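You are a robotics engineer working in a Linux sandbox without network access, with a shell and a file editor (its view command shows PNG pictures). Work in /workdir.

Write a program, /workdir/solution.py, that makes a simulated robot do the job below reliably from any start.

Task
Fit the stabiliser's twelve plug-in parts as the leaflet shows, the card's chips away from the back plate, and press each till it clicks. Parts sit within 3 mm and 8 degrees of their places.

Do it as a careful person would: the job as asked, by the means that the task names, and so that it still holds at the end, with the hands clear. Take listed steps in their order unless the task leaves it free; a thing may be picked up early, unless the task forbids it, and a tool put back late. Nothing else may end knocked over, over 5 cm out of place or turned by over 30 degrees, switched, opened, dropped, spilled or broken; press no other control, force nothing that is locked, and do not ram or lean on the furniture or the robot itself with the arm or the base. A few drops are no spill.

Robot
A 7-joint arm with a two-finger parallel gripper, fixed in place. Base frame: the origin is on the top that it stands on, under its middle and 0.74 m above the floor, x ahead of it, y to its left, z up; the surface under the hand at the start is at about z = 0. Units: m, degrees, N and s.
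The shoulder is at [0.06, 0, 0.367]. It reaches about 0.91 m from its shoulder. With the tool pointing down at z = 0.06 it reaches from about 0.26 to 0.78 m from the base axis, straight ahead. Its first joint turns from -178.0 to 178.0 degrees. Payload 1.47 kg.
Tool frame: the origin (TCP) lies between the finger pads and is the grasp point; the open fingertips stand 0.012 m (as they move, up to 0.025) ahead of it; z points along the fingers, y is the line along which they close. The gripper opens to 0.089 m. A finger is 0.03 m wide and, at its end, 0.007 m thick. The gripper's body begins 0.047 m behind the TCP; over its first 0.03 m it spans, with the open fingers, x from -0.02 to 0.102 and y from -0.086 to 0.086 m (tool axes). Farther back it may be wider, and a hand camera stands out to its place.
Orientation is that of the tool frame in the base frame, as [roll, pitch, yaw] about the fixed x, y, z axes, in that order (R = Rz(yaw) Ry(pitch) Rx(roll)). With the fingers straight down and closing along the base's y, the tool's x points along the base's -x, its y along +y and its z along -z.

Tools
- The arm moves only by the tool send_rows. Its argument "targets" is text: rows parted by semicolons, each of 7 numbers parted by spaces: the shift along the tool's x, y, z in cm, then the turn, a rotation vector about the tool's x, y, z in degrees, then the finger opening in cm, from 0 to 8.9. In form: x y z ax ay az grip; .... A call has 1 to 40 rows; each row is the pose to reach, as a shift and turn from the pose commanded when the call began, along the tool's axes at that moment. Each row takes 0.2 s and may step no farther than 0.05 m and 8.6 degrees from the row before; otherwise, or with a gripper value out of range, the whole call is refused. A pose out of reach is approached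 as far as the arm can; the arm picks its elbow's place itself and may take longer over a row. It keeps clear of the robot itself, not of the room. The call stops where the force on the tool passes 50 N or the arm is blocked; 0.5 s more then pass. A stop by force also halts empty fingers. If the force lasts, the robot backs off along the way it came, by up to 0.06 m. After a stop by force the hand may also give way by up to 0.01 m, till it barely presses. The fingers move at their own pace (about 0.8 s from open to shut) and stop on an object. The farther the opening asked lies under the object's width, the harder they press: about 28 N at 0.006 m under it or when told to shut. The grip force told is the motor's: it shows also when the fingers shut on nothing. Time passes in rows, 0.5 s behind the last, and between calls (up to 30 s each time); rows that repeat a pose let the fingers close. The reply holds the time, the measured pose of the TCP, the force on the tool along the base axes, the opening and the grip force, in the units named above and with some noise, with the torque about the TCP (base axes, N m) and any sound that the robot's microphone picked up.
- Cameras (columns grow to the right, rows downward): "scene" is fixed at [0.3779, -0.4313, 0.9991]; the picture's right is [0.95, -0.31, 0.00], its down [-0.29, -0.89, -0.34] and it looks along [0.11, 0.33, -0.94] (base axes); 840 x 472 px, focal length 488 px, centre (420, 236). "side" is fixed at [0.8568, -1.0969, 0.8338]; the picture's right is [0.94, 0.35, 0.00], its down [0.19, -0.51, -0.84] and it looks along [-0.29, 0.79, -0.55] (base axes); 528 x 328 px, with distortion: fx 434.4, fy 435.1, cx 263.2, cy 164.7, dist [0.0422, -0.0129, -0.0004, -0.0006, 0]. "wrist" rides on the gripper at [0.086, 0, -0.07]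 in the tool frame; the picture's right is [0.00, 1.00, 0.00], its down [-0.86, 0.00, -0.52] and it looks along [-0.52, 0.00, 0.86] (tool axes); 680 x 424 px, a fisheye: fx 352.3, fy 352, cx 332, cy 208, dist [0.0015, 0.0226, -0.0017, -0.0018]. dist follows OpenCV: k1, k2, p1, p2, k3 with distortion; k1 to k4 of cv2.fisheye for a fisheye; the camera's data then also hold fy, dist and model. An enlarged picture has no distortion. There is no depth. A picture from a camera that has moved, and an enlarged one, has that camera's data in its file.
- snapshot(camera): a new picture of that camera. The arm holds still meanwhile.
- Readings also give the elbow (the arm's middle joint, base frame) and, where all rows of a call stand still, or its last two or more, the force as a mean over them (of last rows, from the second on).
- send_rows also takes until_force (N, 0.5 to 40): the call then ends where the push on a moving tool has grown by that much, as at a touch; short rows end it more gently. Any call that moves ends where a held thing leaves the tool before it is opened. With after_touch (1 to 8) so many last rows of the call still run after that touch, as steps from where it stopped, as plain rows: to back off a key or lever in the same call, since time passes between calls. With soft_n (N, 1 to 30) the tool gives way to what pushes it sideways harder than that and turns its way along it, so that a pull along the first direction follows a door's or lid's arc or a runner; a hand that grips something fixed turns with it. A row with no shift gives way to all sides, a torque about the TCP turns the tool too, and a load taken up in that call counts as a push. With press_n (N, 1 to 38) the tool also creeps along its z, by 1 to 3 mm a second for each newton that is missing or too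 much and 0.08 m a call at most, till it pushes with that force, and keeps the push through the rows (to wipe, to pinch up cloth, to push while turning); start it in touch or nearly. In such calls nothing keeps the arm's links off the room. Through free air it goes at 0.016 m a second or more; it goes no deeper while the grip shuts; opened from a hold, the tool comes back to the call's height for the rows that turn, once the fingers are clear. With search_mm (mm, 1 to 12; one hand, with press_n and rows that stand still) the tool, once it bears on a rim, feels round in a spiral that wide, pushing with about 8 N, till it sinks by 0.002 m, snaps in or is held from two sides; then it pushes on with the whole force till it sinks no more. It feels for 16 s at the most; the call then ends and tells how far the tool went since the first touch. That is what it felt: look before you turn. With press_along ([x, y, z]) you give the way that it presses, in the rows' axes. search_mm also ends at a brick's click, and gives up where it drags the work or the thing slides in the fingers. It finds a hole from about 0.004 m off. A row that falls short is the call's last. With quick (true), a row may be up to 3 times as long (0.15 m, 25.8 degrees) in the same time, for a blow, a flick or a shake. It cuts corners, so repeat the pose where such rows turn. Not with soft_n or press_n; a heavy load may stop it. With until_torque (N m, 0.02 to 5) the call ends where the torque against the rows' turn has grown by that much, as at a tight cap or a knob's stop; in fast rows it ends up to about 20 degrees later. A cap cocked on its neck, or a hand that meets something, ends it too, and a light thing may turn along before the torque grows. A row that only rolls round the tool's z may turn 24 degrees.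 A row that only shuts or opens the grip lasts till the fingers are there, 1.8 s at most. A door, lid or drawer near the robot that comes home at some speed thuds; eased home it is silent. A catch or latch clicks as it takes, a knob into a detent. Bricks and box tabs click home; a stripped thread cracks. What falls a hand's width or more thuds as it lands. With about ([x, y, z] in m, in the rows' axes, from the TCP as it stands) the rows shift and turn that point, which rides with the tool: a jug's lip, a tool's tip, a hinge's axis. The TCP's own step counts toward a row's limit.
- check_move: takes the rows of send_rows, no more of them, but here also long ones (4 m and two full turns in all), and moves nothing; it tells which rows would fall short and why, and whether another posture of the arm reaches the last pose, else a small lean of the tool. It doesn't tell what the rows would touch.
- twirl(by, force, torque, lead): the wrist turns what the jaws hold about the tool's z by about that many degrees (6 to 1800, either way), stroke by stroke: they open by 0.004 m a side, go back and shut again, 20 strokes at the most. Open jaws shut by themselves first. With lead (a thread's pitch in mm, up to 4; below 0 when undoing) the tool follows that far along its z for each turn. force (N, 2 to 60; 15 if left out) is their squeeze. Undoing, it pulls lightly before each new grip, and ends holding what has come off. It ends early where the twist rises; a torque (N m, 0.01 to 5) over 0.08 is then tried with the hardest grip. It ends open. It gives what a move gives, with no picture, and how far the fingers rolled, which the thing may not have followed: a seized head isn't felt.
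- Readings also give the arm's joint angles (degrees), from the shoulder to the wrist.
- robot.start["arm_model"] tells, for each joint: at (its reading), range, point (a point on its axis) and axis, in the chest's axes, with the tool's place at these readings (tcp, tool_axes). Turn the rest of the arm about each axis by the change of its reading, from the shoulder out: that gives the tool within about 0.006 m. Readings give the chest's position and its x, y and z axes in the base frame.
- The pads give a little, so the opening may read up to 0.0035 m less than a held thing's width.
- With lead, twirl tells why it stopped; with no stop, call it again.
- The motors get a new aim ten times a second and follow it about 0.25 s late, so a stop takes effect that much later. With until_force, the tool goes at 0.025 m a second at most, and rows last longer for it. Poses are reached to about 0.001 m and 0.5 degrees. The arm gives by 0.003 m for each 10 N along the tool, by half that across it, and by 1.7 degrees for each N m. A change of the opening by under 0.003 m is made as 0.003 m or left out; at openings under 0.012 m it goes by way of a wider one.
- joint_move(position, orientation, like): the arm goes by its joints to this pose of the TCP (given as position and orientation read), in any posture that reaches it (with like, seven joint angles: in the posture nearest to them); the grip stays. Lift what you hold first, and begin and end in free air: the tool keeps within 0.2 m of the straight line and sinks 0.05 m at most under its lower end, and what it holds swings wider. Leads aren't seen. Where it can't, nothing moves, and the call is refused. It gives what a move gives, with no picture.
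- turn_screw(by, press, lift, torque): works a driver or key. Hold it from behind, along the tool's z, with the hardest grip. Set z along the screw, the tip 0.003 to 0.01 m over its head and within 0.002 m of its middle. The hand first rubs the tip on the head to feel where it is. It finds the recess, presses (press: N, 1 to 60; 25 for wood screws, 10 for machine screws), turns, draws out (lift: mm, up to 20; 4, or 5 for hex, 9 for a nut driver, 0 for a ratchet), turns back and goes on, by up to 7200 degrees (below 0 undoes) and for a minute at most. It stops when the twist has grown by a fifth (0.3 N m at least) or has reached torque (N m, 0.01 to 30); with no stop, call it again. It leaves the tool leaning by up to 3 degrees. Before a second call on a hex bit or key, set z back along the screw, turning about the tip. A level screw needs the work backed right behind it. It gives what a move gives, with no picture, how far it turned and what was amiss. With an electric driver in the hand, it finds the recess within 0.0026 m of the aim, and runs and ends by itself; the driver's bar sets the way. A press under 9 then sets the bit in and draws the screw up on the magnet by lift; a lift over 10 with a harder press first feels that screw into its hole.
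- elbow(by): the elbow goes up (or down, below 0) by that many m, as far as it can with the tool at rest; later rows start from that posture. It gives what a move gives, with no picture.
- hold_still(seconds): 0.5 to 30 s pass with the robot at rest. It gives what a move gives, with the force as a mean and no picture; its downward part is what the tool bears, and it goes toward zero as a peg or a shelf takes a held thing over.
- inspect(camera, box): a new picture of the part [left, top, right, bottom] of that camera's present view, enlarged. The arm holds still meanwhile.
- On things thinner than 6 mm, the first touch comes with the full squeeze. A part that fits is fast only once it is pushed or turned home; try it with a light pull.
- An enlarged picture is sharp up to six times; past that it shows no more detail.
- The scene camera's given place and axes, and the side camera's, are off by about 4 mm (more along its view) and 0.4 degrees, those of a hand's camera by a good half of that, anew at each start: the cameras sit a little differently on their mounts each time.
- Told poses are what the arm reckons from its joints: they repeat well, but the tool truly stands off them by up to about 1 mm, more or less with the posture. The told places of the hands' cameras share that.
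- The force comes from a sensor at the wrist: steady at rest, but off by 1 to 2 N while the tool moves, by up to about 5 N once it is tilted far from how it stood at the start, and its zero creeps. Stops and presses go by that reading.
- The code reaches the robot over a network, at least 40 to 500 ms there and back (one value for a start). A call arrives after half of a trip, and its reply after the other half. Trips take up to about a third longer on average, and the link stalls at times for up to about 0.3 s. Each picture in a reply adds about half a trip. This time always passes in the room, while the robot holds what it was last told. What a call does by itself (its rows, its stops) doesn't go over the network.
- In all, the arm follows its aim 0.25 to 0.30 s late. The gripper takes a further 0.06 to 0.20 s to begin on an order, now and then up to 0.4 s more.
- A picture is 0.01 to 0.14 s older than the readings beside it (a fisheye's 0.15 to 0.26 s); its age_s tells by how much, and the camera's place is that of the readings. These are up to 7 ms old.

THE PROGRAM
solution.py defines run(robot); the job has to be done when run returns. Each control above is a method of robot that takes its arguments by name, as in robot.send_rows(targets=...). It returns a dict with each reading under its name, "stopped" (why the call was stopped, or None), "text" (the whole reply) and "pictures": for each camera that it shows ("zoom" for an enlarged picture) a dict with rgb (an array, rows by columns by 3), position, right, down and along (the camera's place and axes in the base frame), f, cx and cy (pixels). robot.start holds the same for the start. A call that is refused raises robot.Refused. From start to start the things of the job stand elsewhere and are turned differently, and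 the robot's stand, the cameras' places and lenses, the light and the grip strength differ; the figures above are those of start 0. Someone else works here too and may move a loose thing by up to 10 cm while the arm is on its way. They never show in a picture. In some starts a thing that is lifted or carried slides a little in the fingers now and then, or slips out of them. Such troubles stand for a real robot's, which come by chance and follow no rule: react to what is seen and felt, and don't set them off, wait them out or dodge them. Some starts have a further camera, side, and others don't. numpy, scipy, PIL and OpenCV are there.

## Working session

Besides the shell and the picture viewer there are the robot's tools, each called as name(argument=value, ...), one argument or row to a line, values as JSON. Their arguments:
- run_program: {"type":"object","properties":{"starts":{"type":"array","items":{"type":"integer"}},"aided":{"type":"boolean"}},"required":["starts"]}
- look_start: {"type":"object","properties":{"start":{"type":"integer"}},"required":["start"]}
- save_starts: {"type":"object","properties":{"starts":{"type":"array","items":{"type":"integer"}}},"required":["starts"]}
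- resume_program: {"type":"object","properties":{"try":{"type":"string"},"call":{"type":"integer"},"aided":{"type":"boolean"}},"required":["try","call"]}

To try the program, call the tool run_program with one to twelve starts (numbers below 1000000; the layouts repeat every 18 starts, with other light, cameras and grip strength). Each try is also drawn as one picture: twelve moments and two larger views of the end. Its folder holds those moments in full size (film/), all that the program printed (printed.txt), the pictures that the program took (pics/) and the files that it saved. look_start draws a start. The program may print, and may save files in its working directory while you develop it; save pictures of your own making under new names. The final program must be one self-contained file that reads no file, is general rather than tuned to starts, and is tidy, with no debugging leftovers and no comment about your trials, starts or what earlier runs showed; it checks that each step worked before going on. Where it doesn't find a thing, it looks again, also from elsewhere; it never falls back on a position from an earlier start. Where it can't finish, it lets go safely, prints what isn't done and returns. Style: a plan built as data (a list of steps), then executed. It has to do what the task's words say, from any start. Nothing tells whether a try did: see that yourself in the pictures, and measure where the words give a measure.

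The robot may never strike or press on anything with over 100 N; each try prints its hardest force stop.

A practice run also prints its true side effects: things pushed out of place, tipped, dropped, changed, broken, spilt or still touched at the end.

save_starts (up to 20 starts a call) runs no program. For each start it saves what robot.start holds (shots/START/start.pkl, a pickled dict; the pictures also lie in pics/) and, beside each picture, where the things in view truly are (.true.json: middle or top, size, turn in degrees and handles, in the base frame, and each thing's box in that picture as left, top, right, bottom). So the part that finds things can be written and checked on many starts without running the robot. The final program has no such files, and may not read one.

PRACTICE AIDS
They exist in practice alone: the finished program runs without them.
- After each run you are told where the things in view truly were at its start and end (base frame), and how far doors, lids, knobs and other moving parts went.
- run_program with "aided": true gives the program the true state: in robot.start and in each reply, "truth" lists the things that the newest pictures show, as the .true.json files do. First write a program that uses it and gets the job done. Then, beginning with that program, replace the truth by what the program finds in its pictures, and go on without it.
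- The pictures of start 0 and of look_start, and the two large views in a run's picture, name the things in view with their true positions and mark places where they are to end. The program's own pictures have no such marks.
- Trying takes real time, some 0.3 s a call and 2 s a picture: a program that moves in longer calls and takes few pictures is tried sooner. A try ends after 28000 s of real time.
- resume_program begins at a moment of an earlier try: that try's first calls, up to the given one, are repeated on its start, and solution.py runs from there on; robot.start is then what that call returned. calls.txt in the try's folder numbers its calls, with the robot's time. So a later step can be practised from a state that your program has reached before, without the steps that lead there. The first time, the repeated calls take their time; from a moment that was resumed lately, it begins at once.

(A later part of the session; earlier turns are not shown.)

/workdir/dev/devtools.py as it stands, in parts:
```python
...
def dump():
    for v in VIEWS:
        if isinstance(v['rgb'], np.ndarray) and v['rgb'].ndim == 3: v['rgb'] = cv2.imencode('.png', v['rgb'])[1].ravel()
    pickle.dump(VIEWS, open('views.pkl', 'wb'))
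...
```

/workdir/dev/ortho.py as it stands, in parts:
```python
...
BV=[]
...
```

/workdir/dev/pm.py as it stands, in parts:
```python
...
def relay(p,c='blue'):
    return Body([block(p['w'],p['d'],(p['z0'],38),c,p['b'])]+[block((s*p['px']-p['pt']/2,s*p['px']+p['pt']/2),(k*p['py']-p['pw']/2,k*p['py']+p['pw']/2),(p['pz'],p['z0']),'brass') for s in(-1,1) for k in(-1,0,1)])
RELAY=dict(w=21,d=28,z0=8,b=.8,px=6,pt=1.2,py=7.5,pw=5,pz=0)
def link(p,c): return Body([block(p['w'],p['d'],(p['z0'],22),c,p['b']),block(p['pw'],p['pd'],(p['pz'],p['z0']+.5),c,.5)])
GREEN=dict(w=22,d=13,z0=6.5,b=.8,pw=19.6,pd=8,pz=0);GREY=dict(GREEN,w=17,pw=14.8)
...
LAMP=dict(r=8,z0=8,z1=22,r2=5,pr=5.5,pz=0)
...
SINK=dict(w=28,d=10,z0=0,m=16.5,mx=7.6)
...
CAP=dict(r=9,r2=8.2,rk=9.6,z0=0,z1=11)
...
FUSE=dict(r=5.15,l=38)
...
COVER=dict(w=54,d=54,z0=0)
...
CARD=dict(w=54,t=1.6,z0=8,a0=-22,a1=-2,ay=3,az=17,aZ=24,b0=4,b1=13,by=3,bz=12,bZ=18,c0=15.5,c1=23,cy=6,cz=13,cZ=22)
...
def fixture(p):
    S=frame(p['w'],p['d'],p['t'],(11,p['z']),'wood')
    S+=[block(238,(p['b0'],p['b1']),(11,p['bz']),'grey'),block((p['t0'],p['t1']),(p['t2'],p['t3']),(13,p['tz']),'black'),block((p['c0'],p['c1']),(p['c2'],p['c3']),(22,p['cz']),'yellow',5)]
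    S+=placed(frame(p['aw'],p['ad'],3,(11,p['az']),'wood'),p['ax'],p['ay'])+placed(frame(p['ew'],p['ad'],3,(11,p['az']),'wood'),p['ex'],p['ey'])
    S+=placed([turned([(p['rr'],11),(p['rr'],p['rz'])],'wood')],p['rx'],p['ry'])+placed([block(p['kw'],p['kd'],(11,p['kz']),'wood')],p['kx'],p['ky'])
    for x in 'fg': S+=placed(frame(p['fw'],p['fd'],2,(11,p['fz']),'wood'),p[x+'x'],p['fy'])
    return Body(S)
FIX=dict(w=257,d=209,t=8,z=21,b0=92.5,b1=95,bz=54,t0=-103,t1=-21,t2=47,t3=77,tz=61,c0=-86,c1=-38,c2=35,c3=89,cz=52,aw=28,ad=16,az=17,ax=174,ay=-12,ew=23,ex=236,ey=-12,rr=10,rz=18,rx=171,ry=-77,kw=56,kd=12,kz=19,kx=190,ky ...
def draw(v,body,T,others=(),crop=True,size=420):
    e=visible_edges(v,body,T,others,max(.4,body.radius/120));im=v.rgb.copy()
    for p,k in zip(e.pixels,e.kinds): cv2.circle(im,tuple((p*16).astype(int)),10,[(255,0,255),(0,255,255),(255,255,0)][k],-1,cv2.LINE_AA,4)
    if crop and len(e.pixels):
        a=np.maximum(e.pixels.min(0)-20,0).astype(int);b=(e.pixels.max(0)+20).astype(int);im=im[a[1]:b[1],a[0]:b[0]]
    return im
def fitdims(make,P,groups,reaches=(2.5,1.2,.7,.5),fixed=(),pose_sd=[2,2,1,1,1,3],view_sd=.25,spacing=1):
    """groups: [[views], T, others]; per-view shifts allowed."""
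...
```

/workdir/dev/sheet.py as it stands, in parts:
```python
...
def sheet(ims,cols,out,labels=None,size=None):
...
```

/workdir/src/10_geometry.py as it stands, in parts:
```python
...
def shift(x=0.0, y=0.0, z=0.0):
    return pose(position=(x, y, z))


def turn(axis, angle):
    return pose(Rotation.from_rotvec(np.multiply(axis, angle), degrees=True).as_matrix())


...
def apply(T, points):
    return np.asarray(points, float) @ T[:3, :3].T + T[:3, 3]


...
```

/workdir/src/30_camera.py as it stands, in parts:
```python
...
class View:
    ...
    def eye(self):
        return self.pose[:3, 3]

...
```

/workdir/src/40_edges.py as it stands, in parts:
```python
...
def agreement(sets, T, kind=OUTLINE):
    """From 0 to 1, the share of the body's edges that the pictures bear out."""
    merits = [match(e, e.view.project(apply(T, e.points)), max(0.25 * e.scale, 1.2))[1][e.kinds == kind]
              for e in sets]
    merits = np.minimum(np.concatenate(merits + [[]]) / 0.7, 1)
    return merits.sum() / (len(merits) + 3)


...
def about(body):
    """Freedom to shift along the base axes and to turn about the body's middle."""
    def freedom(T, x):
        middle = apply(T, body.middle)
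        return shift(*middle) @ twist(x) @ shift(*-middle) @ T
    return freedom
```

```bash
cd /workdir && for f in dev/lib.py dev/devtools.py dev/build.sh dev/pm.py dev/o2.py dev/ortho.py dev/f1.py dev/truth.py dev/e2.py dev/sheet.py; do echo "#### $f"; cat $f; done
```

```text
#### dev/lib.py
import glob,pickle,sys,time,json,os
sys.path.insert(0,'/workdir/dev')
for _f in sorted(glob.glob('/workdir/src/*.py')): exec(compile(open(_f).read(),_f,'exec'))
from sheet import sheet,last
np.set_printoptions(suppress=True,precision=2,linewidth=170)
def start(s): return pickle.load(open(f'/workdir/shots/{s}/start.pkl','rb'))
def views(run):
    d=glob.glob(f'/workdir/runs/{run:03d}_*')[0] if isinstance(run,int) else run
    out=[]
    for v in pickle.load(open(d+'/views.pkl','rb')):
        V=View(cv2.imdecode(v['rgb'],1),v['pose'],v['f'],v['centre'],v['tool'],v['opening']);V.name=v['name'];V.info=v;out.append(V)
    return out
#### dev/devtools.py

# ---- development only
import pickle, time, traceback
LOG = open('log.txt', 'w')
VIEWS = []
def log(*a): print(*a, file=LOG, flush=True)
np.set_printoptions(suppress=True, precision=2, linewidth=170)
def keep(name, view, **extra):
    if view is not None: VIEWS.append(dict(name=name, **{k: getattr(view, k) for k in ('rgb','pose','f','centre','tool','opening')}, **extra))
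    return view
def dump():
    for v in VIEWS:
        if isinstance(v['rgb'], np.ndarray) and v['rgb'].ndim == 3: v['rgb'] = cv2.imencode('.png', v['rgb'])[1].ravel()
    pickle.dump(VIEWS, open('views.pkl', 'wb'))
def true_frame(T):
    for t in T:
        if t['name'] == 'control card':
            return shift(t['centre'][0]*1000, t['centre'][1]*1000, 0) @ turn(Z, t['yaw']) @ shift(-190, -54, 0)
def cube(P, h): return np.array(P) + h * np.array(list(itertools.product((-1, 1), repeat=3)))
def ball(P, h): return np.array(P) + h * np.r_[np.eye(3), -np.eye(3)]
def aim_pose(h, P, yaw, lean, dist, up=12):
    R = turn(Z, yaw) @ turn(Y, -lean) @ turn(X, 180)
    a = np.radians(up); spot = apply(h.mount, dist * np.array([0, -np.sin(a), np.cos(a)]))
    return shift(*P) @ R @ shift(*-spot)
def hop(h, T, top=150):
    try: return hop1(h, T, top)
    except h.robot.Refused as e:
        log('REFUSED', e, T[:3].ravel(), h.arm.solve(T[None]), h.joints); return False
def hop1(h, T, top=150):
    q, c = h.arm.solve(T[None])
    if not c[0] < 3: return False
    if np.abs(q[0] - h.joints).max() > 20:
        for U in (h.pose, T):
            U = U.copy(); U[2, 3] = max(U[2, 3], top); qq, ok = h.arm.follow(U[None], h.joints if U[0, 3] == h.pose[0, 3] else q[0]); h.swing(qq[0])
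    h.swing(q[0]); h.settle()
    return True

def run(robot):
    try: experiment(robot)
    except Exception: print(traceback.format_exc()[-700:])
    finally: dump()
#### dev/build.sh
#!/bin/bash
cd /workdir
if [ -n "$1" ]; then cat $(ls src/*.py | grep -v 99_) dev/devtools.py "$@" > solution.py; else cat src/*.py > solution.py; fi
python3 -c "import ast;ast.parse(open('solution.py').read())"
#### dev/pm.py
# parametric models for dimension fitting
from lib import *
def relay(p,c='blue'):
    return Body([block(p['w'],p['d'],(p['z0'],38),c,p['b'])]+[block((s*p['px']-p['pt']/2,s*p['px']+p['pt']/2),(k*p['py']-p['pw']/2,k*p['py']+p['pw']/2),(p['pz'],p['z0']),'brass') for s in(-1,1) for k in(-1,0,1)])
RELAY=dict(w=21,d=28,z0=8,b=.8,px=6,pt=1.2,py=7.5,pw=5,pz=0)
def link(p,c): return Body([block(p['w'],p['d'],(p['z0'],22),c,p['b']),block(p['pw'],p['pd'],(p['pz'],p['z0']+.5),c,.5)])
GREEN=dict(w=22,d=13,z0=6.5,b=.8,pw=19.6,pd=8,pz=0);GREY=dict(GREEN,w=17,pw=14.8)
def lamp(p): return Body([turned([(p['r'],p['z0']),(p['r'],p['z1']),(p['r2'],25)],'red'),turned([(p['pr']-.8,p['pz']),(p['pr'],p['pz']+.8),(p['pr'],p['z0'])],'brass')])
LAMP=dict(r=8,z0=8,z1=22,r2=5,pr=5.5,pz=0)
def sink(p):
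    return Body([block(p['w'],p['d'],(p['z0'],26),'white',.3)],[[(-7.5,s*p['d']/2,p['m']),(7.5,s*p['d']/2,p['m'])] for s in(-1,1)]+[[(k*p['mx'],s*p['d']/2,1),(k*p['mx'],s*p['d']/2,25)] for s in(-1,1) for k in(-1,1)])
SINK=dict(w=28,d=10,z0=0,m=16.5,mx=7.6)
def cap(p): return Body([turned([(p['r'],p['z1']),(p['r'],15),(p['r2'],16)],'yellow'),turned([(p['rk'],p['z0']),(p['rk'],p['z1'])],'yellow')])
CAP=dict(r=9,r2=8.2,rk=9.6,z0=0,z1=11)
def fuse(p): return Body([turned([(p['r']-.5,-p['l']/2),(p['r'],.5-p['l']/2),(p['r'],p['l']/2-.5),(p['r']-.5,p['l']/2)],'white').moved(turn(Y,90))])
FUSE=dict(r=5.15,l=38)
def cover(p): return Body([block(p['w'],p['d'],(p['z0'],23),'grey')])
COVER=dict(w=54,d=54,z0=0)
def card(p):
    t=p['t']/2
    return Body([block(p['w'],2*t,(p['z0'],46),'green',.3),block(40,2*t,(0,p['z0']),'brass')]+[block((p[k+'0'],p[k+'1']),(-t-p[k+'y'],-t),(p[k+'z'],p[k+'Z']),c,.3) for k,c in(('a','black'),('b','black'),('c','blue'))])
CARD=dict(w=54,t=1.6,z0=8,a0=-22,a1=-2,ay=3,az=17,aZ=24,b0=4,b1=13,by=3,bz=12,bZ=18,c0=15.5,c1=23,cy=6,cz=13,cZ=22)
def frame(w,d,wall,z,c): return [block((s*w/2-(wall if s>0 else 0),s*w/2+(wall if s<0 else 0)),d,z,c) for s in(-1,1)]+[block(w-2*wall,(s*d/2-(wall if s>0 else 0),s*d/2+(wall if s<0 else 0)),z,c) for s in(-1,1)]
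def board(p):
    z=p['z'];S=[block((p['x0'],p['x1']),(p['y0'],p['y1']),(z-1.6,z),'green')]
    for k in 'abc': S+=placed([block(p['rw'],p['rd'],(z,p['rz']),'black')],p['rx'+k],p['ry'])
    S+=placed([block(p['cw'],p['cd'],(z,p['cz']),'white')],p['cx'],p['cy'])
    S+=placed([turned([(p['lr'],z),(p['lr'],p['lz'])],'black')],p['lx'],p['ly'])
    S+=placed([block(p['tw'],p['td'],(z,p['tz']),'black',.4)],p['tx'],p['ty'])
    S+=placed(frame(p['gw'],p['gd'],2,(z,p['gz']),'green'),p['gx'],p['gy'])+placed(frame(p['yw'],p['gd'],2,(z,p['gz']),'grey'),p['yx'],p['yy'])
    S+=placed([turned([(p['pr'],z),(p['pr'],p['pz'])],'grey'),turned([(p['sr'],p['pz']),(p['sr'],p['sz']-.8),(p['sr']-.8,p['sz'])],'brass')],p['px'],p['py'])
    F=[block(p['fw'],p['fd'],(z,p['fz']),'black')]
    for s in(-1,1):
        for k in(-1,1):
            F+=placed([block(p['ew'],p['ed'],(p['fz'],p['ez']),'black')],k*p['ex'],s*p['fs'])
            F+=placed([block(p['kw'],p['kd'],(p['fz'],p['kb']),'brass')]+[block(p['kw'],sorted((j*p['kd']/2,j*(p['kd']/2-p['kt']))),(p['fz'],p['kz']),'brass') for j in(-1,1)],k*p['kx'],s*p['fs'])
    return Body(S+placed(F,p['fx'],p['fy']))
BOARD=dict(z=22.7,x0=-110,x1=110,y0=-91,y1=31,rw=24,rd=30,rz=31.5,rxa=-84.3,rxb=-37.5,rxc=9.3,ry=3,cw=47,cd=9.4,cz=31,cx=72,cy=9,lr=9.8,lz=31.5,lx=-7.5,ly=-37.7,tw=10,td=4.5,tz=37,tx=42,ty=-32.6,
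 gw=25.6,gd=13.4,gz=30,gx=-4.3,gy=-72.4,yw=20.8,yx=42.3,yy=-72.4,pr=8,pz=31,sr=3,sz=42,px=90,py=-62.8,fw=50,fd=50,fz=26,fx=-71.5,fy=-60.5,fs=13,ew=2,ed=10,ez=33,ex=21.5,kw=7,kd=14.5,kb=28,kt=2,kz=38,kx=13.5)
def fixture(p):
    S=frame(p['w'],p['d'],p['t'],(11,p['z']),'wood')
    S+=[block(238,(p['b0'],p['b1']),(11,p['bz']),'grey'),block((p['t0'],p['t1']),(p['t2'],p['t3']),(13,p['tz']),'black'),block((p['c0'],p['c1']),(p['c2'],p['c3']),(22,p['cz']),'yellow',5)]
    S+=placed(frame(p['aw'],p['ad'],3,(11,p['az']),'wood'),p['ax'],p['ay'])+placed(frame(p['ew'],p['ad'],3,(11,p['az']),'wood'),p['ex'],p['ey'])
    S+=placed([turned([(p['rr'],11),(p['rr'],p['rz'])],'wood')],p['rx'],p['ry'])+placed([block(p['kw'],p['kd'],(11,p['kz']),'wood')],p['kx'],p['ky'])
    for x in 'fg': S+=placed(frame(p['fw'],p['fd'],2,(11,p['fz']),'wood'),p[x+'x'],p['fy'])
    return Body(S)
FIX=dict(w=257,d=209,t=8,z=21,b0=92.5,b1=95,bz=54,t0=-103,t1=-21,t2=47,t3=77,tz=61,c0=-86,c1=-38,c2=35,c3=89,cz=52,aw=28,ad=16,az=17,ax=174,ay=-12,ew=23,ex=236,ey=-12,rr=10,rz=18,rx=171,ry=-77,kw=56,kd=12,kz=19,kx=190,ky=56,fw=47,fd=16,fz=21,fx=-185,gx=-255,fy=-32.5)
def draw(v,body,T,others=(),crop=True,size=420):
    e=visible_edges(v,body,T,others,max(.4,body.radius/120));im=v.rgb.copy()
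    for p,k in zip(e.pixels,e.kinds): cv2.circle(im,tuple((p*16).astype(int)),10,[(255,0,255),(0,255,255),(255,255,0)][k],-1,cv2.LINE_AA,4)
    if crop and len(e.pixels):
        a=np.maximum(e.pixels.min(0)-20,0).astype(int);b=(e.pixels.max(0)+20).astype(int);im=im[a[1]:b[1],a[0]:b[0]]
    return im
def fitdims(make,P,groups,reaches=(2.5,1.2,.7,.5),fixed=(),pose_sd=[2,2,1,1,1,3],view_sd=.25,spacing=1):
    """groups: [[views], T, others]; per-view shifts allowed."""
    P=dict(P);keys=[k for k in P if k not in fixed]
    VS={id(v):np.zeros(3) for g in groups for v in g[0]}
    for reach in reaches:
        B=make(P);Bs=[make({**P,k:P[k]+.05}) for k in keys];sets=[]
        for gi,g in enumerate(groups):
            for v in g[0]:
                e=read_edges(v,B,shift(*VS[id(v)])@g[1],lambda v:g[2],reach,spacing)
                if e is None: continue
                L=np.vstack([B.edges,np.reshape(B.marks,(-1,2,3))]);d=L[:,1]-L[:,0]
                t=np.clip(((e.points[:,None]-L[:,0])*d).sum(-1)/(d*d).sum(-1),0,1);dist=np.linalg.norm(L[:,0]+t[...,None]*d-e.points[:,None],axis=-1);j=dist.argmin(1);t=t[np.arange(len(j)),j][:,None]
                D=[]
                for b in Bs:
                    M=np.vstack([b.edges,np.reshape(b.marks,(-1,2,3))]);D.append((M[j,0]*(1-t)+M[j,1]*t-e.points)/.05 if len(M)==len(L) else e.points*0)
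                D=np.stack(D,-1);D[np.abs(D)>3]=0;sets.append((gi,e,D))
        n=len(keys);N=n+6*len(groups)+3*len(sets);x=np.zeros(N);fr=about(B)
        sd=np.r_[np.full(n,2.),np.tile(pose_sd,len(groups)),np.full(3*len(sets),view_sd)];x0=np.r_[np.zeros(N-3*len(sets)),np.concatenate([VS[id(e.view)] for _,e,_ in sets])]
        def proj(y,i):
            gi,e,D=sets[i];return e.view.project(apply(fr(groups[gi][1],y[n:n+6]),e.points+D@y[:n])+y[n+6:]+VS[id(e.view)])
        idx=[np.r_[:n,n+6*gi:n+6*gi+6,n+6*len(groups)+3*i:n+6*len(groups)+3*i+3] for i,(gi,_,_) in enumerate(sets)]
        J=[np.stack([((proj(d,i)-proj(d*0,i))*sets[i][1].normals).sum(1)*10 for d in np.eye(n+9)/10],1) for i in range(len(sets))]
        for share in (.7,.5,.35,.25,.2,.2):
            H=np.diag(1/sd**2);g=-(x+x0)/sd**2
            for i,(gi,e,D) in enumerate(sets):
                sig=max(reach*share*e.scale,1.2);miss,m=match(e,proj(x[idx[i]],i),sig);w=m*np.where(e.kinds==CREASE,.3,1)/(sig**2+miss**2)
                H[np.ix_(idx[i],idx[i])]+=J[i].T*w@J[i];g[idx[i]]+=J[i].T@(w*miss)
            x+=np.linalg.solve(H,g)
        for k,dx in zip(keys,x): P[k]+=dx
        for gi,g in enumerate(groups): g[1]=fr(g[1],x[n+6*gi:n+6*gi+6])
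        for i,(gi,e,D) in enumerate(sets): VS[id(e.view)]=VS[id(e.view)]+x[idx[i][-3:]]
    print({k:round(float(v),2) for k,v in P.items()})
    return P,VS
#### dev/o2.py
from ortho import *
E=pose(Rotation.from_rotvec(x[:3],degrees=True).as_matrix(),x[3:6])
V=views(7)
for v in V: v.pose=v.pose@E
if __name__=='__main__':
  ims=[];lab=[]
  for n,z,h in (('blue relay',32,22),('green link block',24,16),('grey link block',24,16),('pilot lamp',19,16),('heat sink',21,18),('trimmer cap',27,14),('cartridge fuse',23,26),('fuse cover',34,32)):
    vs=[v for v in V if v.name.startswith(n)];t=vs[0].info['truth'];vs=[v for v in vs if v.info['truth']==t]
    T=shift(t['centre'][0]*1000,t['centre'][1]*1000,0)@turn(Z,t['yaw'])
    vs=sorted(vs,key=lambda v:-unit(v.eye-T[:3,3])[2])[:3 if n!='pilot lamp' else 1]
    ims.append(ortho(vs,-h,h,-h,h,z,210/h,5,T));lab.append('')
  vs=[v for v in V if v.name.startswith('control card_-90')];T=shift(580,376,0)@turn(X,90)
  ims.append(ortho(vs,-32,32,0,64,-1.5,210/32,5,T));lab.append('')
  ims.append(ortho([v for v in V if v.name.startswith('control card')],-32,32,-32,32,57,210/32,5,shift(580,376,0)));lab.append('')
  ims.append(ortho([v for v in V if v.name.startswith('control card')],-32,32,-32,32,19,210/32,5,shift(580,376,0)));lab.append('')
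  ims.append(ortho([v for v in V if v.name.startswith('f21')],-32,32,-32,32,15,210/32,5,[v for v in V if v.name=='f21'][0].tool@turn(Y,90)));lab.append('')
  sheet(ims,4,'view/a.png')
#### dev/ortho.py
from lib import *
x,D=pickle.load(open('dev/ba0.pkl','rb'))
BV=[]
for n,(R,P,f,cx,cy),rgb in D:
    v=View(rgb,pose(R,P*1000),f,np.array([cx,cy]));v.name=n;BV.append(v)
def ortho(vs,x0,x1,y0,y1,z,k,grid=10,T=np.eye(4),how='median'):
    xx,yy=np.meshgrid(np.arange(x0,x1,1/k),np.arange(y1,y0,-1/k));P=apply(T,np.stack([xx,yy,xx*0+z],-1));S=[]
    for v in vs:
        u=v.project(P).astype('f4');ok=v.shows(u)
        if ok.mean()<.03: continue
        o=cv2.remap(v.rgb,u[...,0],u[...,1],cv2.INTER_LINEAR).astype('f4');o[~ok]=np.nan;S.append(o)
    o=np.nan_to_num(np.nanmean(S,0)).astype('u1').copy()
    for g in np.arange(np.ceil(x0/grid)*grid,x1,grid):
        u=int(round((g-x0)*k));o[::4,u]=(255,0,255);cv2.putText(o,f'{g:.0f}',(u+2,12),0,.4,(255,255,0),1)
    for g in np.arange(np.ceil(y0/grid)*grid+grid,y1,grid):
        u=int(round((y1-g)*k));o[u,::4]=(255,0,255);cv2.putText(o,f'{g:.0f}',(2,u-2),0,.4,(255,255,0),1)
    return o
if __name__=='__main__':
    a=ortho([v for v in BV if v.name[0]=='s'],-115,115,-90,40,31,7)
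    cv2.imwrite('view/a.png',a[...,::-1])
#### dev/f1.py
from pm import *
from o2 import V,BV
C=shift(390,322,0)
vs=[v for v in BV if v.name[0]=='s'][::2]
g=[[vs,np.eye(4),[]]]
P,VS=fitdims(board,BOARD,g,pose_sd=[.01]*6,view_sd=.02,spacing=1.5,reaches=(2.5,2,1.2,.7,.5))
B=board(P);pick=[v for v in BV if v.name in('s0_-90_30','s0_20_-25','s2_-60_-25','s3_100_-15','s4_150_10','s5_-90_30')]
sheet([draw(v,B,np.eye(4),crop=False) for v in pick],3,'view/a.png',size=(560,560))
#### dev/truth.py
import json,numpy as np,glob,sys
def load(s):
    T={}
    for f in sorted(glob.glob(f'shots/{s}/pics/*.true.json')):
        for t in json.load(open(f))['things']:
            T[(t['name'],tuple(t['centre']))]=t
    return list(T.values())
def frame(T):
    for t in T:
        if t['name']=='stabiliser chassis': return np.array(t['centre'])*[1,1,0],np.radians(t['yaw'])
    for t in T:
        if t['name']=='control card':
            a=np.radians(t['yaw']);R=Rz(a)
            return np.array(t['centre'])*[1,1,0]-R@[.19,.054,0],a
def Rz(a): return np.array([[np.cos(a),-np.sin(a),0],[np.sin(a),np.cos(a),0],[0,0,1]])
if __name__=='__main__':
  for s in map(int,sys.argv[1:]):
    T=load(s);c,a=frame(T);R=Rz(a)
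    print('START',s,'chassis',c,np.degrees(a).round(1), 'robot in chassis frame',(R.T@(-c))[:2].round(3))
    for t in sorted(T,key=lambda t:t['name']):
        if 'stabiliser' in t['name'] and 'leaf' not in t['name'] or 'cartridge' in t['name'] : continue
        p=R.T@(np.array(t['centre'])-c)
        print(f"  {t['name']:18s} {p[0]*1000:5.0f} {p[1]*1000:5.0f} {p[2]*1000:3.0f} yaw {(t['yaw']-np.degrees(a)+180)%360-180:4.0f} tilt {t['tilt']:3d} r={np.hypot(*t['centre'][:2]):.2f}")
#### dev/e2.py
def experiment(robot):
    h=Hand(robot); T=robot.start['truth']; C=true_frame(T); a=heading(C[:3,0]); W=lambda *p: apply(C,p)
    log(h.told_mount)
    spots=[(-75,-50,25),(-60,5,25),(-5,-10,25),(10,-55,25),(70,5,25),(75,-55,25)]
    for yaw,lean in ((0,0),(-90,0),(-60,-25),(90,15),(150,10),(20,-25),(-90,30),(100,-15)):
        if not hop(h,aim_pose(h,W(0,-30,20),a+yaw,lean,270)): continue
        keep(f'pcb_{yaw}_{lean}',h.look(apply(C,[(x,y,20) for x in(-135,135) for y in (-110,100)])))
        for k,v in enumerate(spots):
            if hop(h,aim_pose(h,W(*v),a+yaw,lean,175)): keep(f's{k}_{yaw}_{lean}',h.look(ball(W(*v),45)))
    for t in T:
        if 'stabil' in t['name']: continue
        P=np.array(t['centre'])*1000
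        for yaw,lean in ((-90,-10),(0,-20),(90,10),(170,-25),(-140,-25),(-30,20)):
            if yaw==90 and apply(inv(C),P)[1]>70: continue
            if hop(h,aim_pose(h,P,a+yaw,lean,175)): keep(f"{t['name']}_{yaw}",h.look(ball(P,30 if max(t['size'])<.05 else 48)),truth=t)
    for k,P in enumerate([(200,-15,15),(170,-85,15),(-60,60,40),(60,60,40),(0,170,20)]):
        for yaw,lean in ((-90,-10),(0,-20),(170,-25)):
            if hop(h,aim_pose(h,W(*P),a+yaw,lean,260)): keep(f"n{k}_{yaw}",h.look(ball(W(*P),70 if k<4 else 220)))
    hop(h,shift(*W(-30,-270,100))@turn(Z,a)@turn(X,180))
    for g in (89,70,55,45,35,28,21,15,10,5,0):
        h.fingers(g); h.settle(); keep(f'f{g}',h.look(apply(h.pose,[(x,y,z) for x in (-16,16) for y in (-g/2-25,g/2+25) for z in (-20,30)])))
    for i in range(12):
        U=h.aim@shift(*np.random.uniform(-5,5,3)); h.line(U); e=untwist(inv(U)@h.pose); h.settle(); log('line',e,untwist(inv(U)@h.pose))
    for g in (0,10,20,30,45,60,89):
        h.fingers(g); U=h.aim; U=U.copy(); U[2,3]=40; h.line(U); U=U.copy(); U[2,3]=0
        h.line(U,pace=1.2,until_force=4); log('touch',g,h.opening,h.pose[:3,3],h.force,h.text.replace('\n','|')[:60],h.stopped); h.line(shift(0,0,15)@h.aim)
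#### dev/sheet.py
import pickle,sys,numpy as np,cv2,glob
def last(): return sorted(glob.glob('/workdir/runs/*'))[-1]
def sheet(ims,cols,out,labels=None,size=None):
    if size is None: size=(max(i.shape[1] for i in ims),max(i.shape[0] for i in ims))
    T=[]
    for k,i in enumerate(ims):
        s=min(size[0]/i.shape[1],size[1]/i.shape[0])
        if s!=1: i=cv2.resize(i,None,fx=s,fy=s,interpolation=cv2.INTER_AREA if s<1 else cv2.INTER_CUBIC)
        t=np.zeros((size[1],size[0],3),np.uint8);t[:i.shape[0],:i.shape[1]]=i[:size[1],:size[0]]
        if labels: cv2.putText(t,str(labels[k]),(4,16),0,.55,(255,255,0),1,cv2.LINE_AA)
        T.append(t)
    while len(T)%cols: T.append(T[0]*0)
    cv2.imwrite(out,np.vstack([np.hstack(T[i:i+cols]) for i in range(0,len(T),cols)])[...,::-1])
```

View /workdir/start0/pics/000_scene.png

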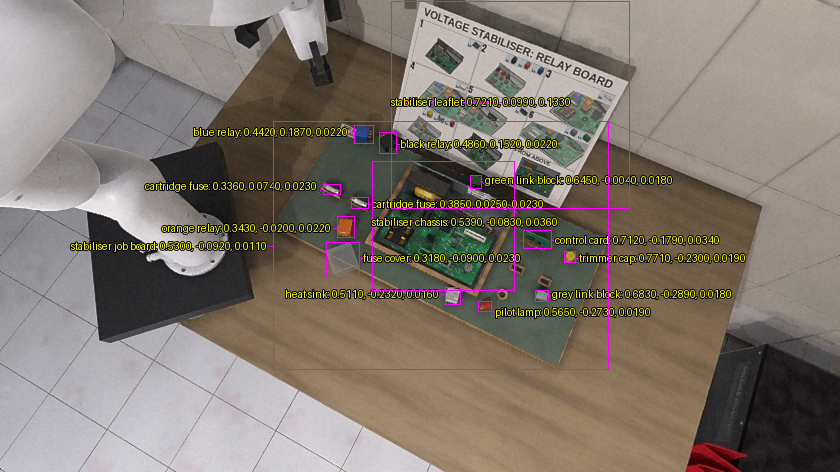

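```bash
cd /workdir && cat > dev/f2.py <<'EOF'
from pm import *
from o2 import V
names=sorted(set(v.name.rsplit('_',1)[0] for v in V if 'truth' in v.info))
ims=[];lab=[]
for n in names:
    vs=[v for v in V if v.name.startswith(n) and 'truth' in v.info]
    t=vs[0].info['truth'];print(n,len(vs),{k:t[k] for k in t if k not in('name','box')})
    vs=[v for v in vs if v.info['truth']==t]
    for v in vs[:4]: ims.append(v.rgb);lab.append(v.name)
    for _ in range(4-len(vs[:4])): ims.append(vs[0].rgb*0);lab.append('')
sheet(ims,8,'view/a.png',lab,size=(250,250))
EOF
python3 dev/f2.py
```

```text
black relay 5 {'centre': [0.213, 0.398, 0.022], 'size': [0.021, 0.028, 0.038], 'yaw': 171.0, 'tilt': 90, 'foot_top_z': [0.011, 0.032]}
blue relay 5 {'centre': [0.302, 0.194, 0.022], 'size': [0.021, 0.028, 0.038], 'yaw': -152.0, 'tilt': 90, 'foot_top_z': [0.011, 0.032]}
cartridge fuse 11 {'centre': [0.205, 0.29, 0.023], 'size': [0.038, 0.01, 0.01], 'yaw': 0.0, 'tilt': 0, 'foot_top_z': [0.018, 0.028]}
control card 6 {'centre': [0.58, 0.376, 0.034], 'size': [0.054, 0.008, 0.046], 'yaw': 0.0, 'tilt': 1, 'foot_top_z': [0.011, 0.057]}
fuse cover 1 {'centre': [0.168, 0.232, 0.023], 'size': [0.054, 0.054, 0.023], 'yaw': 168.0, 'tilt': 0, 'foot_top_z': [0.011, 0.034]}
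green link block 6 {'centre': [0.6, 0.302, 0.018], 'size': [0.022, 0.013, 0.023], 'yaw': -71.0, 'tilt': 90, 'foot_top_z': [0.011, 0.024]}
grey link block 6 {'centre': [0.556, 0.164, 0.018], 'size': [0.017, 0.013, 0.023], 'yaw': -160.0, 'tilt': 90, 'foot_top_z': [0.011, 0.024]}
heat sink 6 {'centre': [0.584, 0.197, 0.016], 'size': [0.028, 0.01, 0.026], 'yaw': -9.0, 'tilt': 90, 'foot_top_z': [0.011, 0.021]}
orange relay 5 {'centre': [0.1, 0.424, 0.022], 'size': [0.021, 0.028, 0.038], 'yaw': 120.0, 'tilt': 90, 'foot_top_z': [0.011, 0.032]}
pilot lamp 6 {'centre': [0.621, 0.256, 0.019], 'size': [0.016, 0.016, 0.025], 'yaw': 67.0, 'tilt': 90, 'foot_top_z': [0.011, 0.027]}
trimmer cap 5 {'centre': [0.679, 0.261, 0.019], 'size': [0.02, 0.019, 0.016], 'yaw': -149.0, 'tilt': 0, 'foot_top_z': [0.011, 0.027]}
```

View /workdir/view/a.png

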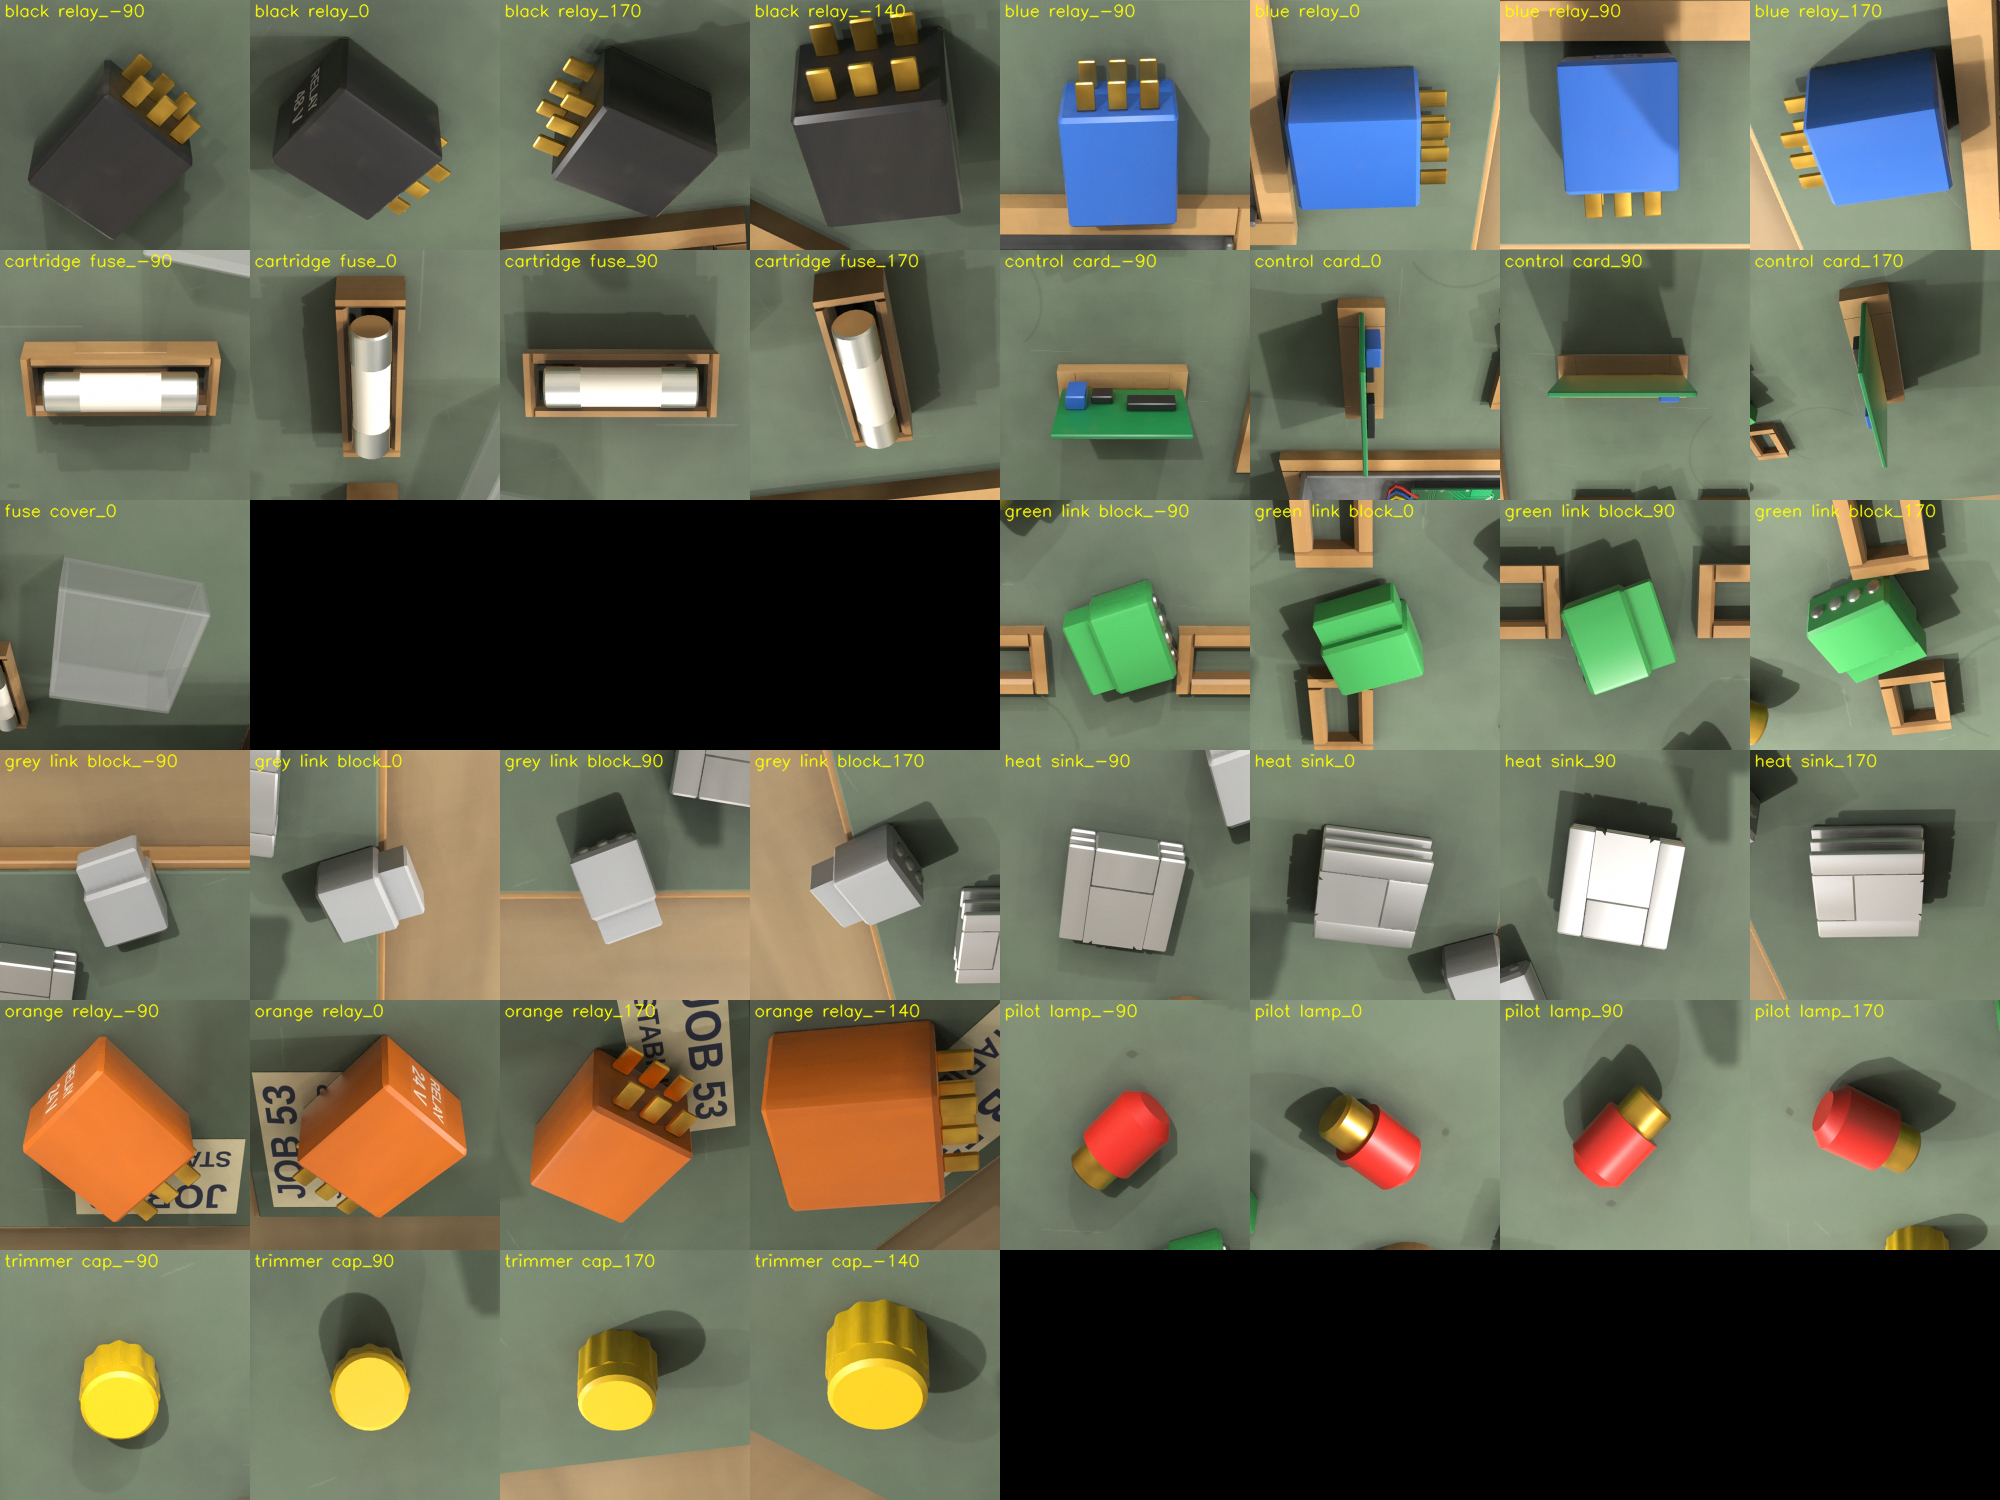

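```bash
cd /workdir && python3 - <<'EOF'
s=open('dev/pm.py').read()
old=s[s.index("                D=[]\n"):s.index("                D=np.stack(D,-1)")]
new='''                allp=lambda b:np.vstack([b.points,np.reshape(b.marks,(-1,3))]);A=allp(B)
                i0=np.linalg.norm(L[j,0][:,None]-A,axis=-1).argmin(1);i1=np.linalg.norm(L[j,1][:,None]-A,axis=-1).argmin(1)
                D=[(allp(b)[i0]*(1-t)+allp(b)[i1]*t-e.points)/.05 for b in Bs]
'''
open('dev/pm.py','w').write(s.replace(old,new))
EOF
cat > dev/f3.py <<'EOF'
from pm import *
from o2 import V,BV
import pickle
def guess(vs,B,t):
    c=np.array(t['centre'])*1000;best=None
    rests=[np.eye(4)] if t['tilt']<10 else [turn(X,90),turn(Y,90)]
    for R in rests:
        for k in range(4):
            T=shift(*c)@turn(Z,t['yaw']+90*k)@R@shift(*-B.middle)
            if abs(apply(T,B.points)[:,2].min()-t['foot_top_z'][0]*1000)>2.5: continue
            T,a,sets=fit(vs,B,T,lambda v:[],about(B),[2,2,1,1,1,4],(3,1.5))
            a+=agreement(sets,T,MARK)*.3
            if best is None or a>best[0]: best=a,T
    return best
out={};ims=[]
for names,make,P,fixed in (
   (['blue relay','orange relay','black relay'],relay,RELAY,()),
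   (['green link block'],lambda p:link(p,'green'),GREEN,()),(['grey link block'],lambda p:link(p,'grey'),GREY,()),
   (['pilot lamp'],lamp,LAMP,()),(['heat sink'],sink,SINK,()),(['trimmer cap'],cap,CAP,()),(['cartridge fuse'],fuse,FUSE,()),(['control card'],card,CARD,()),(['fuse cover'],cover,COVER,())):
  for n in names:
    vs=[v for v in V if v.name.startswith(n)];t=vs[0].info['truth'];vs=[v for v in vs if v.info['truth']==t]
    mk=(lambda p:relay(p,n.split()[0])) if 'relay' in n else make
    a,T=guess(vs,mk(P),t);print(n,round(a,2))
    g=[[vs,T,[(fixture(FIX),shift(390,322,0))] if n in('cartridge fuse','control card') else []]]
    Q,VS=fitdims(mk,P,g,reaches=(1.5,1,.7,.5),spacing=.7);B=mk(Q);T=g[0][1]
    w=apply(T,B.points);print('   low',w[:,2].min().round(2),'axis',T[:3,2],'mid',apply(T,B.middle),t['centre'])
    out[n]=Q,T
    for v in (vs*3)[:3]: ims.append(draw(v,B,shift(*VS[id(v)])@T,g[0][2]))
pickle.dump(out,open('dev/parts.pkl','wb'))
sheet(ims,6,'view/a.png',size=(330,330))
EOF
time python3 dev/f3.py
```

```text
blue relay 0.23
{'w': 20.54, 'd': 28.14, 'z0': 8.07, 'b': 0.81, 'px': 6.29, 'pt': 0.53, 'py': 7.21, 'pw': 4.43, 'pz': 0.18}
   low 11.14 axis [-0.44  0.9   0.01] mid [302.15 194.67  21.57] [0.302, 0.194, 0.022]
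orange relay 0.33
{'w': 20.4, 'd': 27.85, 'z0': 8.05, 'b': 0.62, 'px': 6.05, 'pt': 1.3, 'py': 7.53, 'pw': 4.3, 'pz': 0.34}
   low 11.56 axis [ 0.6 -0.8 -0. ] mid [100.77 423.8   21.81] [0.1, 0.424, 0.022]
black relay 0.23
{'w': 20.84, 'd': 28.02, 'z0': 8.07, 'b': 0.67, 'px': 5.99, 'pt': 0.8, 'py': 7.33, 'pw': 4.68, 'pz': 0.34}
   low 10.8 axis [0.23 0.97 0.02] mid [213.27 398.35  21.56] [0.213, 0.398, 0.022]
green link block 0.74
{'w': 22.29, 'd': 12.99, 'z0': 6.03, 'b': 1.01, 'pw': 20.47, 'pd': 8.12, 'pz': -0.86}
   low 10.8 axis [-0.94 -0.33  0.  ] mid [600.32 301.36  17.31] [0.6, 0.302, 0.018]
grey link block 0.66
{'w': 17.3, 'd': 13.32, 'z0': 6.07, 'b': 0.99, 'pw': 15.4, 'pd': 8.72, 'pz': -0.81}
   low 10.49 axis [-0.34  0.94  0.  ] mid [555.85 163.02  17.19] [0.556, 0.164, 0.018]
pilot lamp 0.58
{'r': 7.98, 'z0': 8.03, 'z1': 21.99, 'r2': 4.99, 'pr': 5.93, 'pz': 0.08}
   low 10.54 axis [-0.69 -0.73 -0.  ] mid [621.26 255.1   18.53] [0.621, 0.256, 0.019]
heat sink 1.11
{'w': 27.65, 'd': 8.83, 'z0': -0.04, 'm': 16.6, 'mx': 7.65}
   low 11.73 axis [-0.16 -0.99 -0.  ] mid [584.45 196.18  16.2 ] [0.584, 0.197, 0.016]
trimmer cap 0.89
{'r': 9.4, 'r2': 8.38, 'rk': 9.77, 'z0': 0.25, 'z1': 11.19}
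   low 10.65 axis [-0.    0.01  1.  ] mid [679.5  260.07  18.6 ] [0.679, 0.261, 0.019]
cartridge fuse 0.52
{'r': 5.0, 'l': 37.5}
   low 17.3 axis [-0.01 -0.    1.  ] mid [205.2  289.17  22.47] [0.205, 0.29, 0.023]
control card 0.68
{'w': 53.43, 't': 2.03, 'z0': 8.44, 'a0': -22.14, 'a1': -2.04, 'ay': 3.5, 'az': 20.69, 'aZ': 23.71, 'b0': 4.21, 'b1': 13.05, 'by': 3.08, 'bz': 13.99, 'bZ': 17.5, 'c0': 14.98, 'c1': 22.81, 'cy': 5.99, 'cz': 13.68, 'cZ': 24.47}
   low 10.22 axis [ 0.   -0.02  1.  ] mid [580.44 375.54  33.19] [0.58, 0.376, 0.034]
fuse cover 0.82
{'w': 54.0, 'd': 53.11, 'z0': 0.73}
   low 10.58 axis [-0. -0.  1.] mid [167.7  231.33  21.76] [0.168, 0.232, 0.023]
real	0m10.417s
user	0m11.631s
sys	0m0.480s
```

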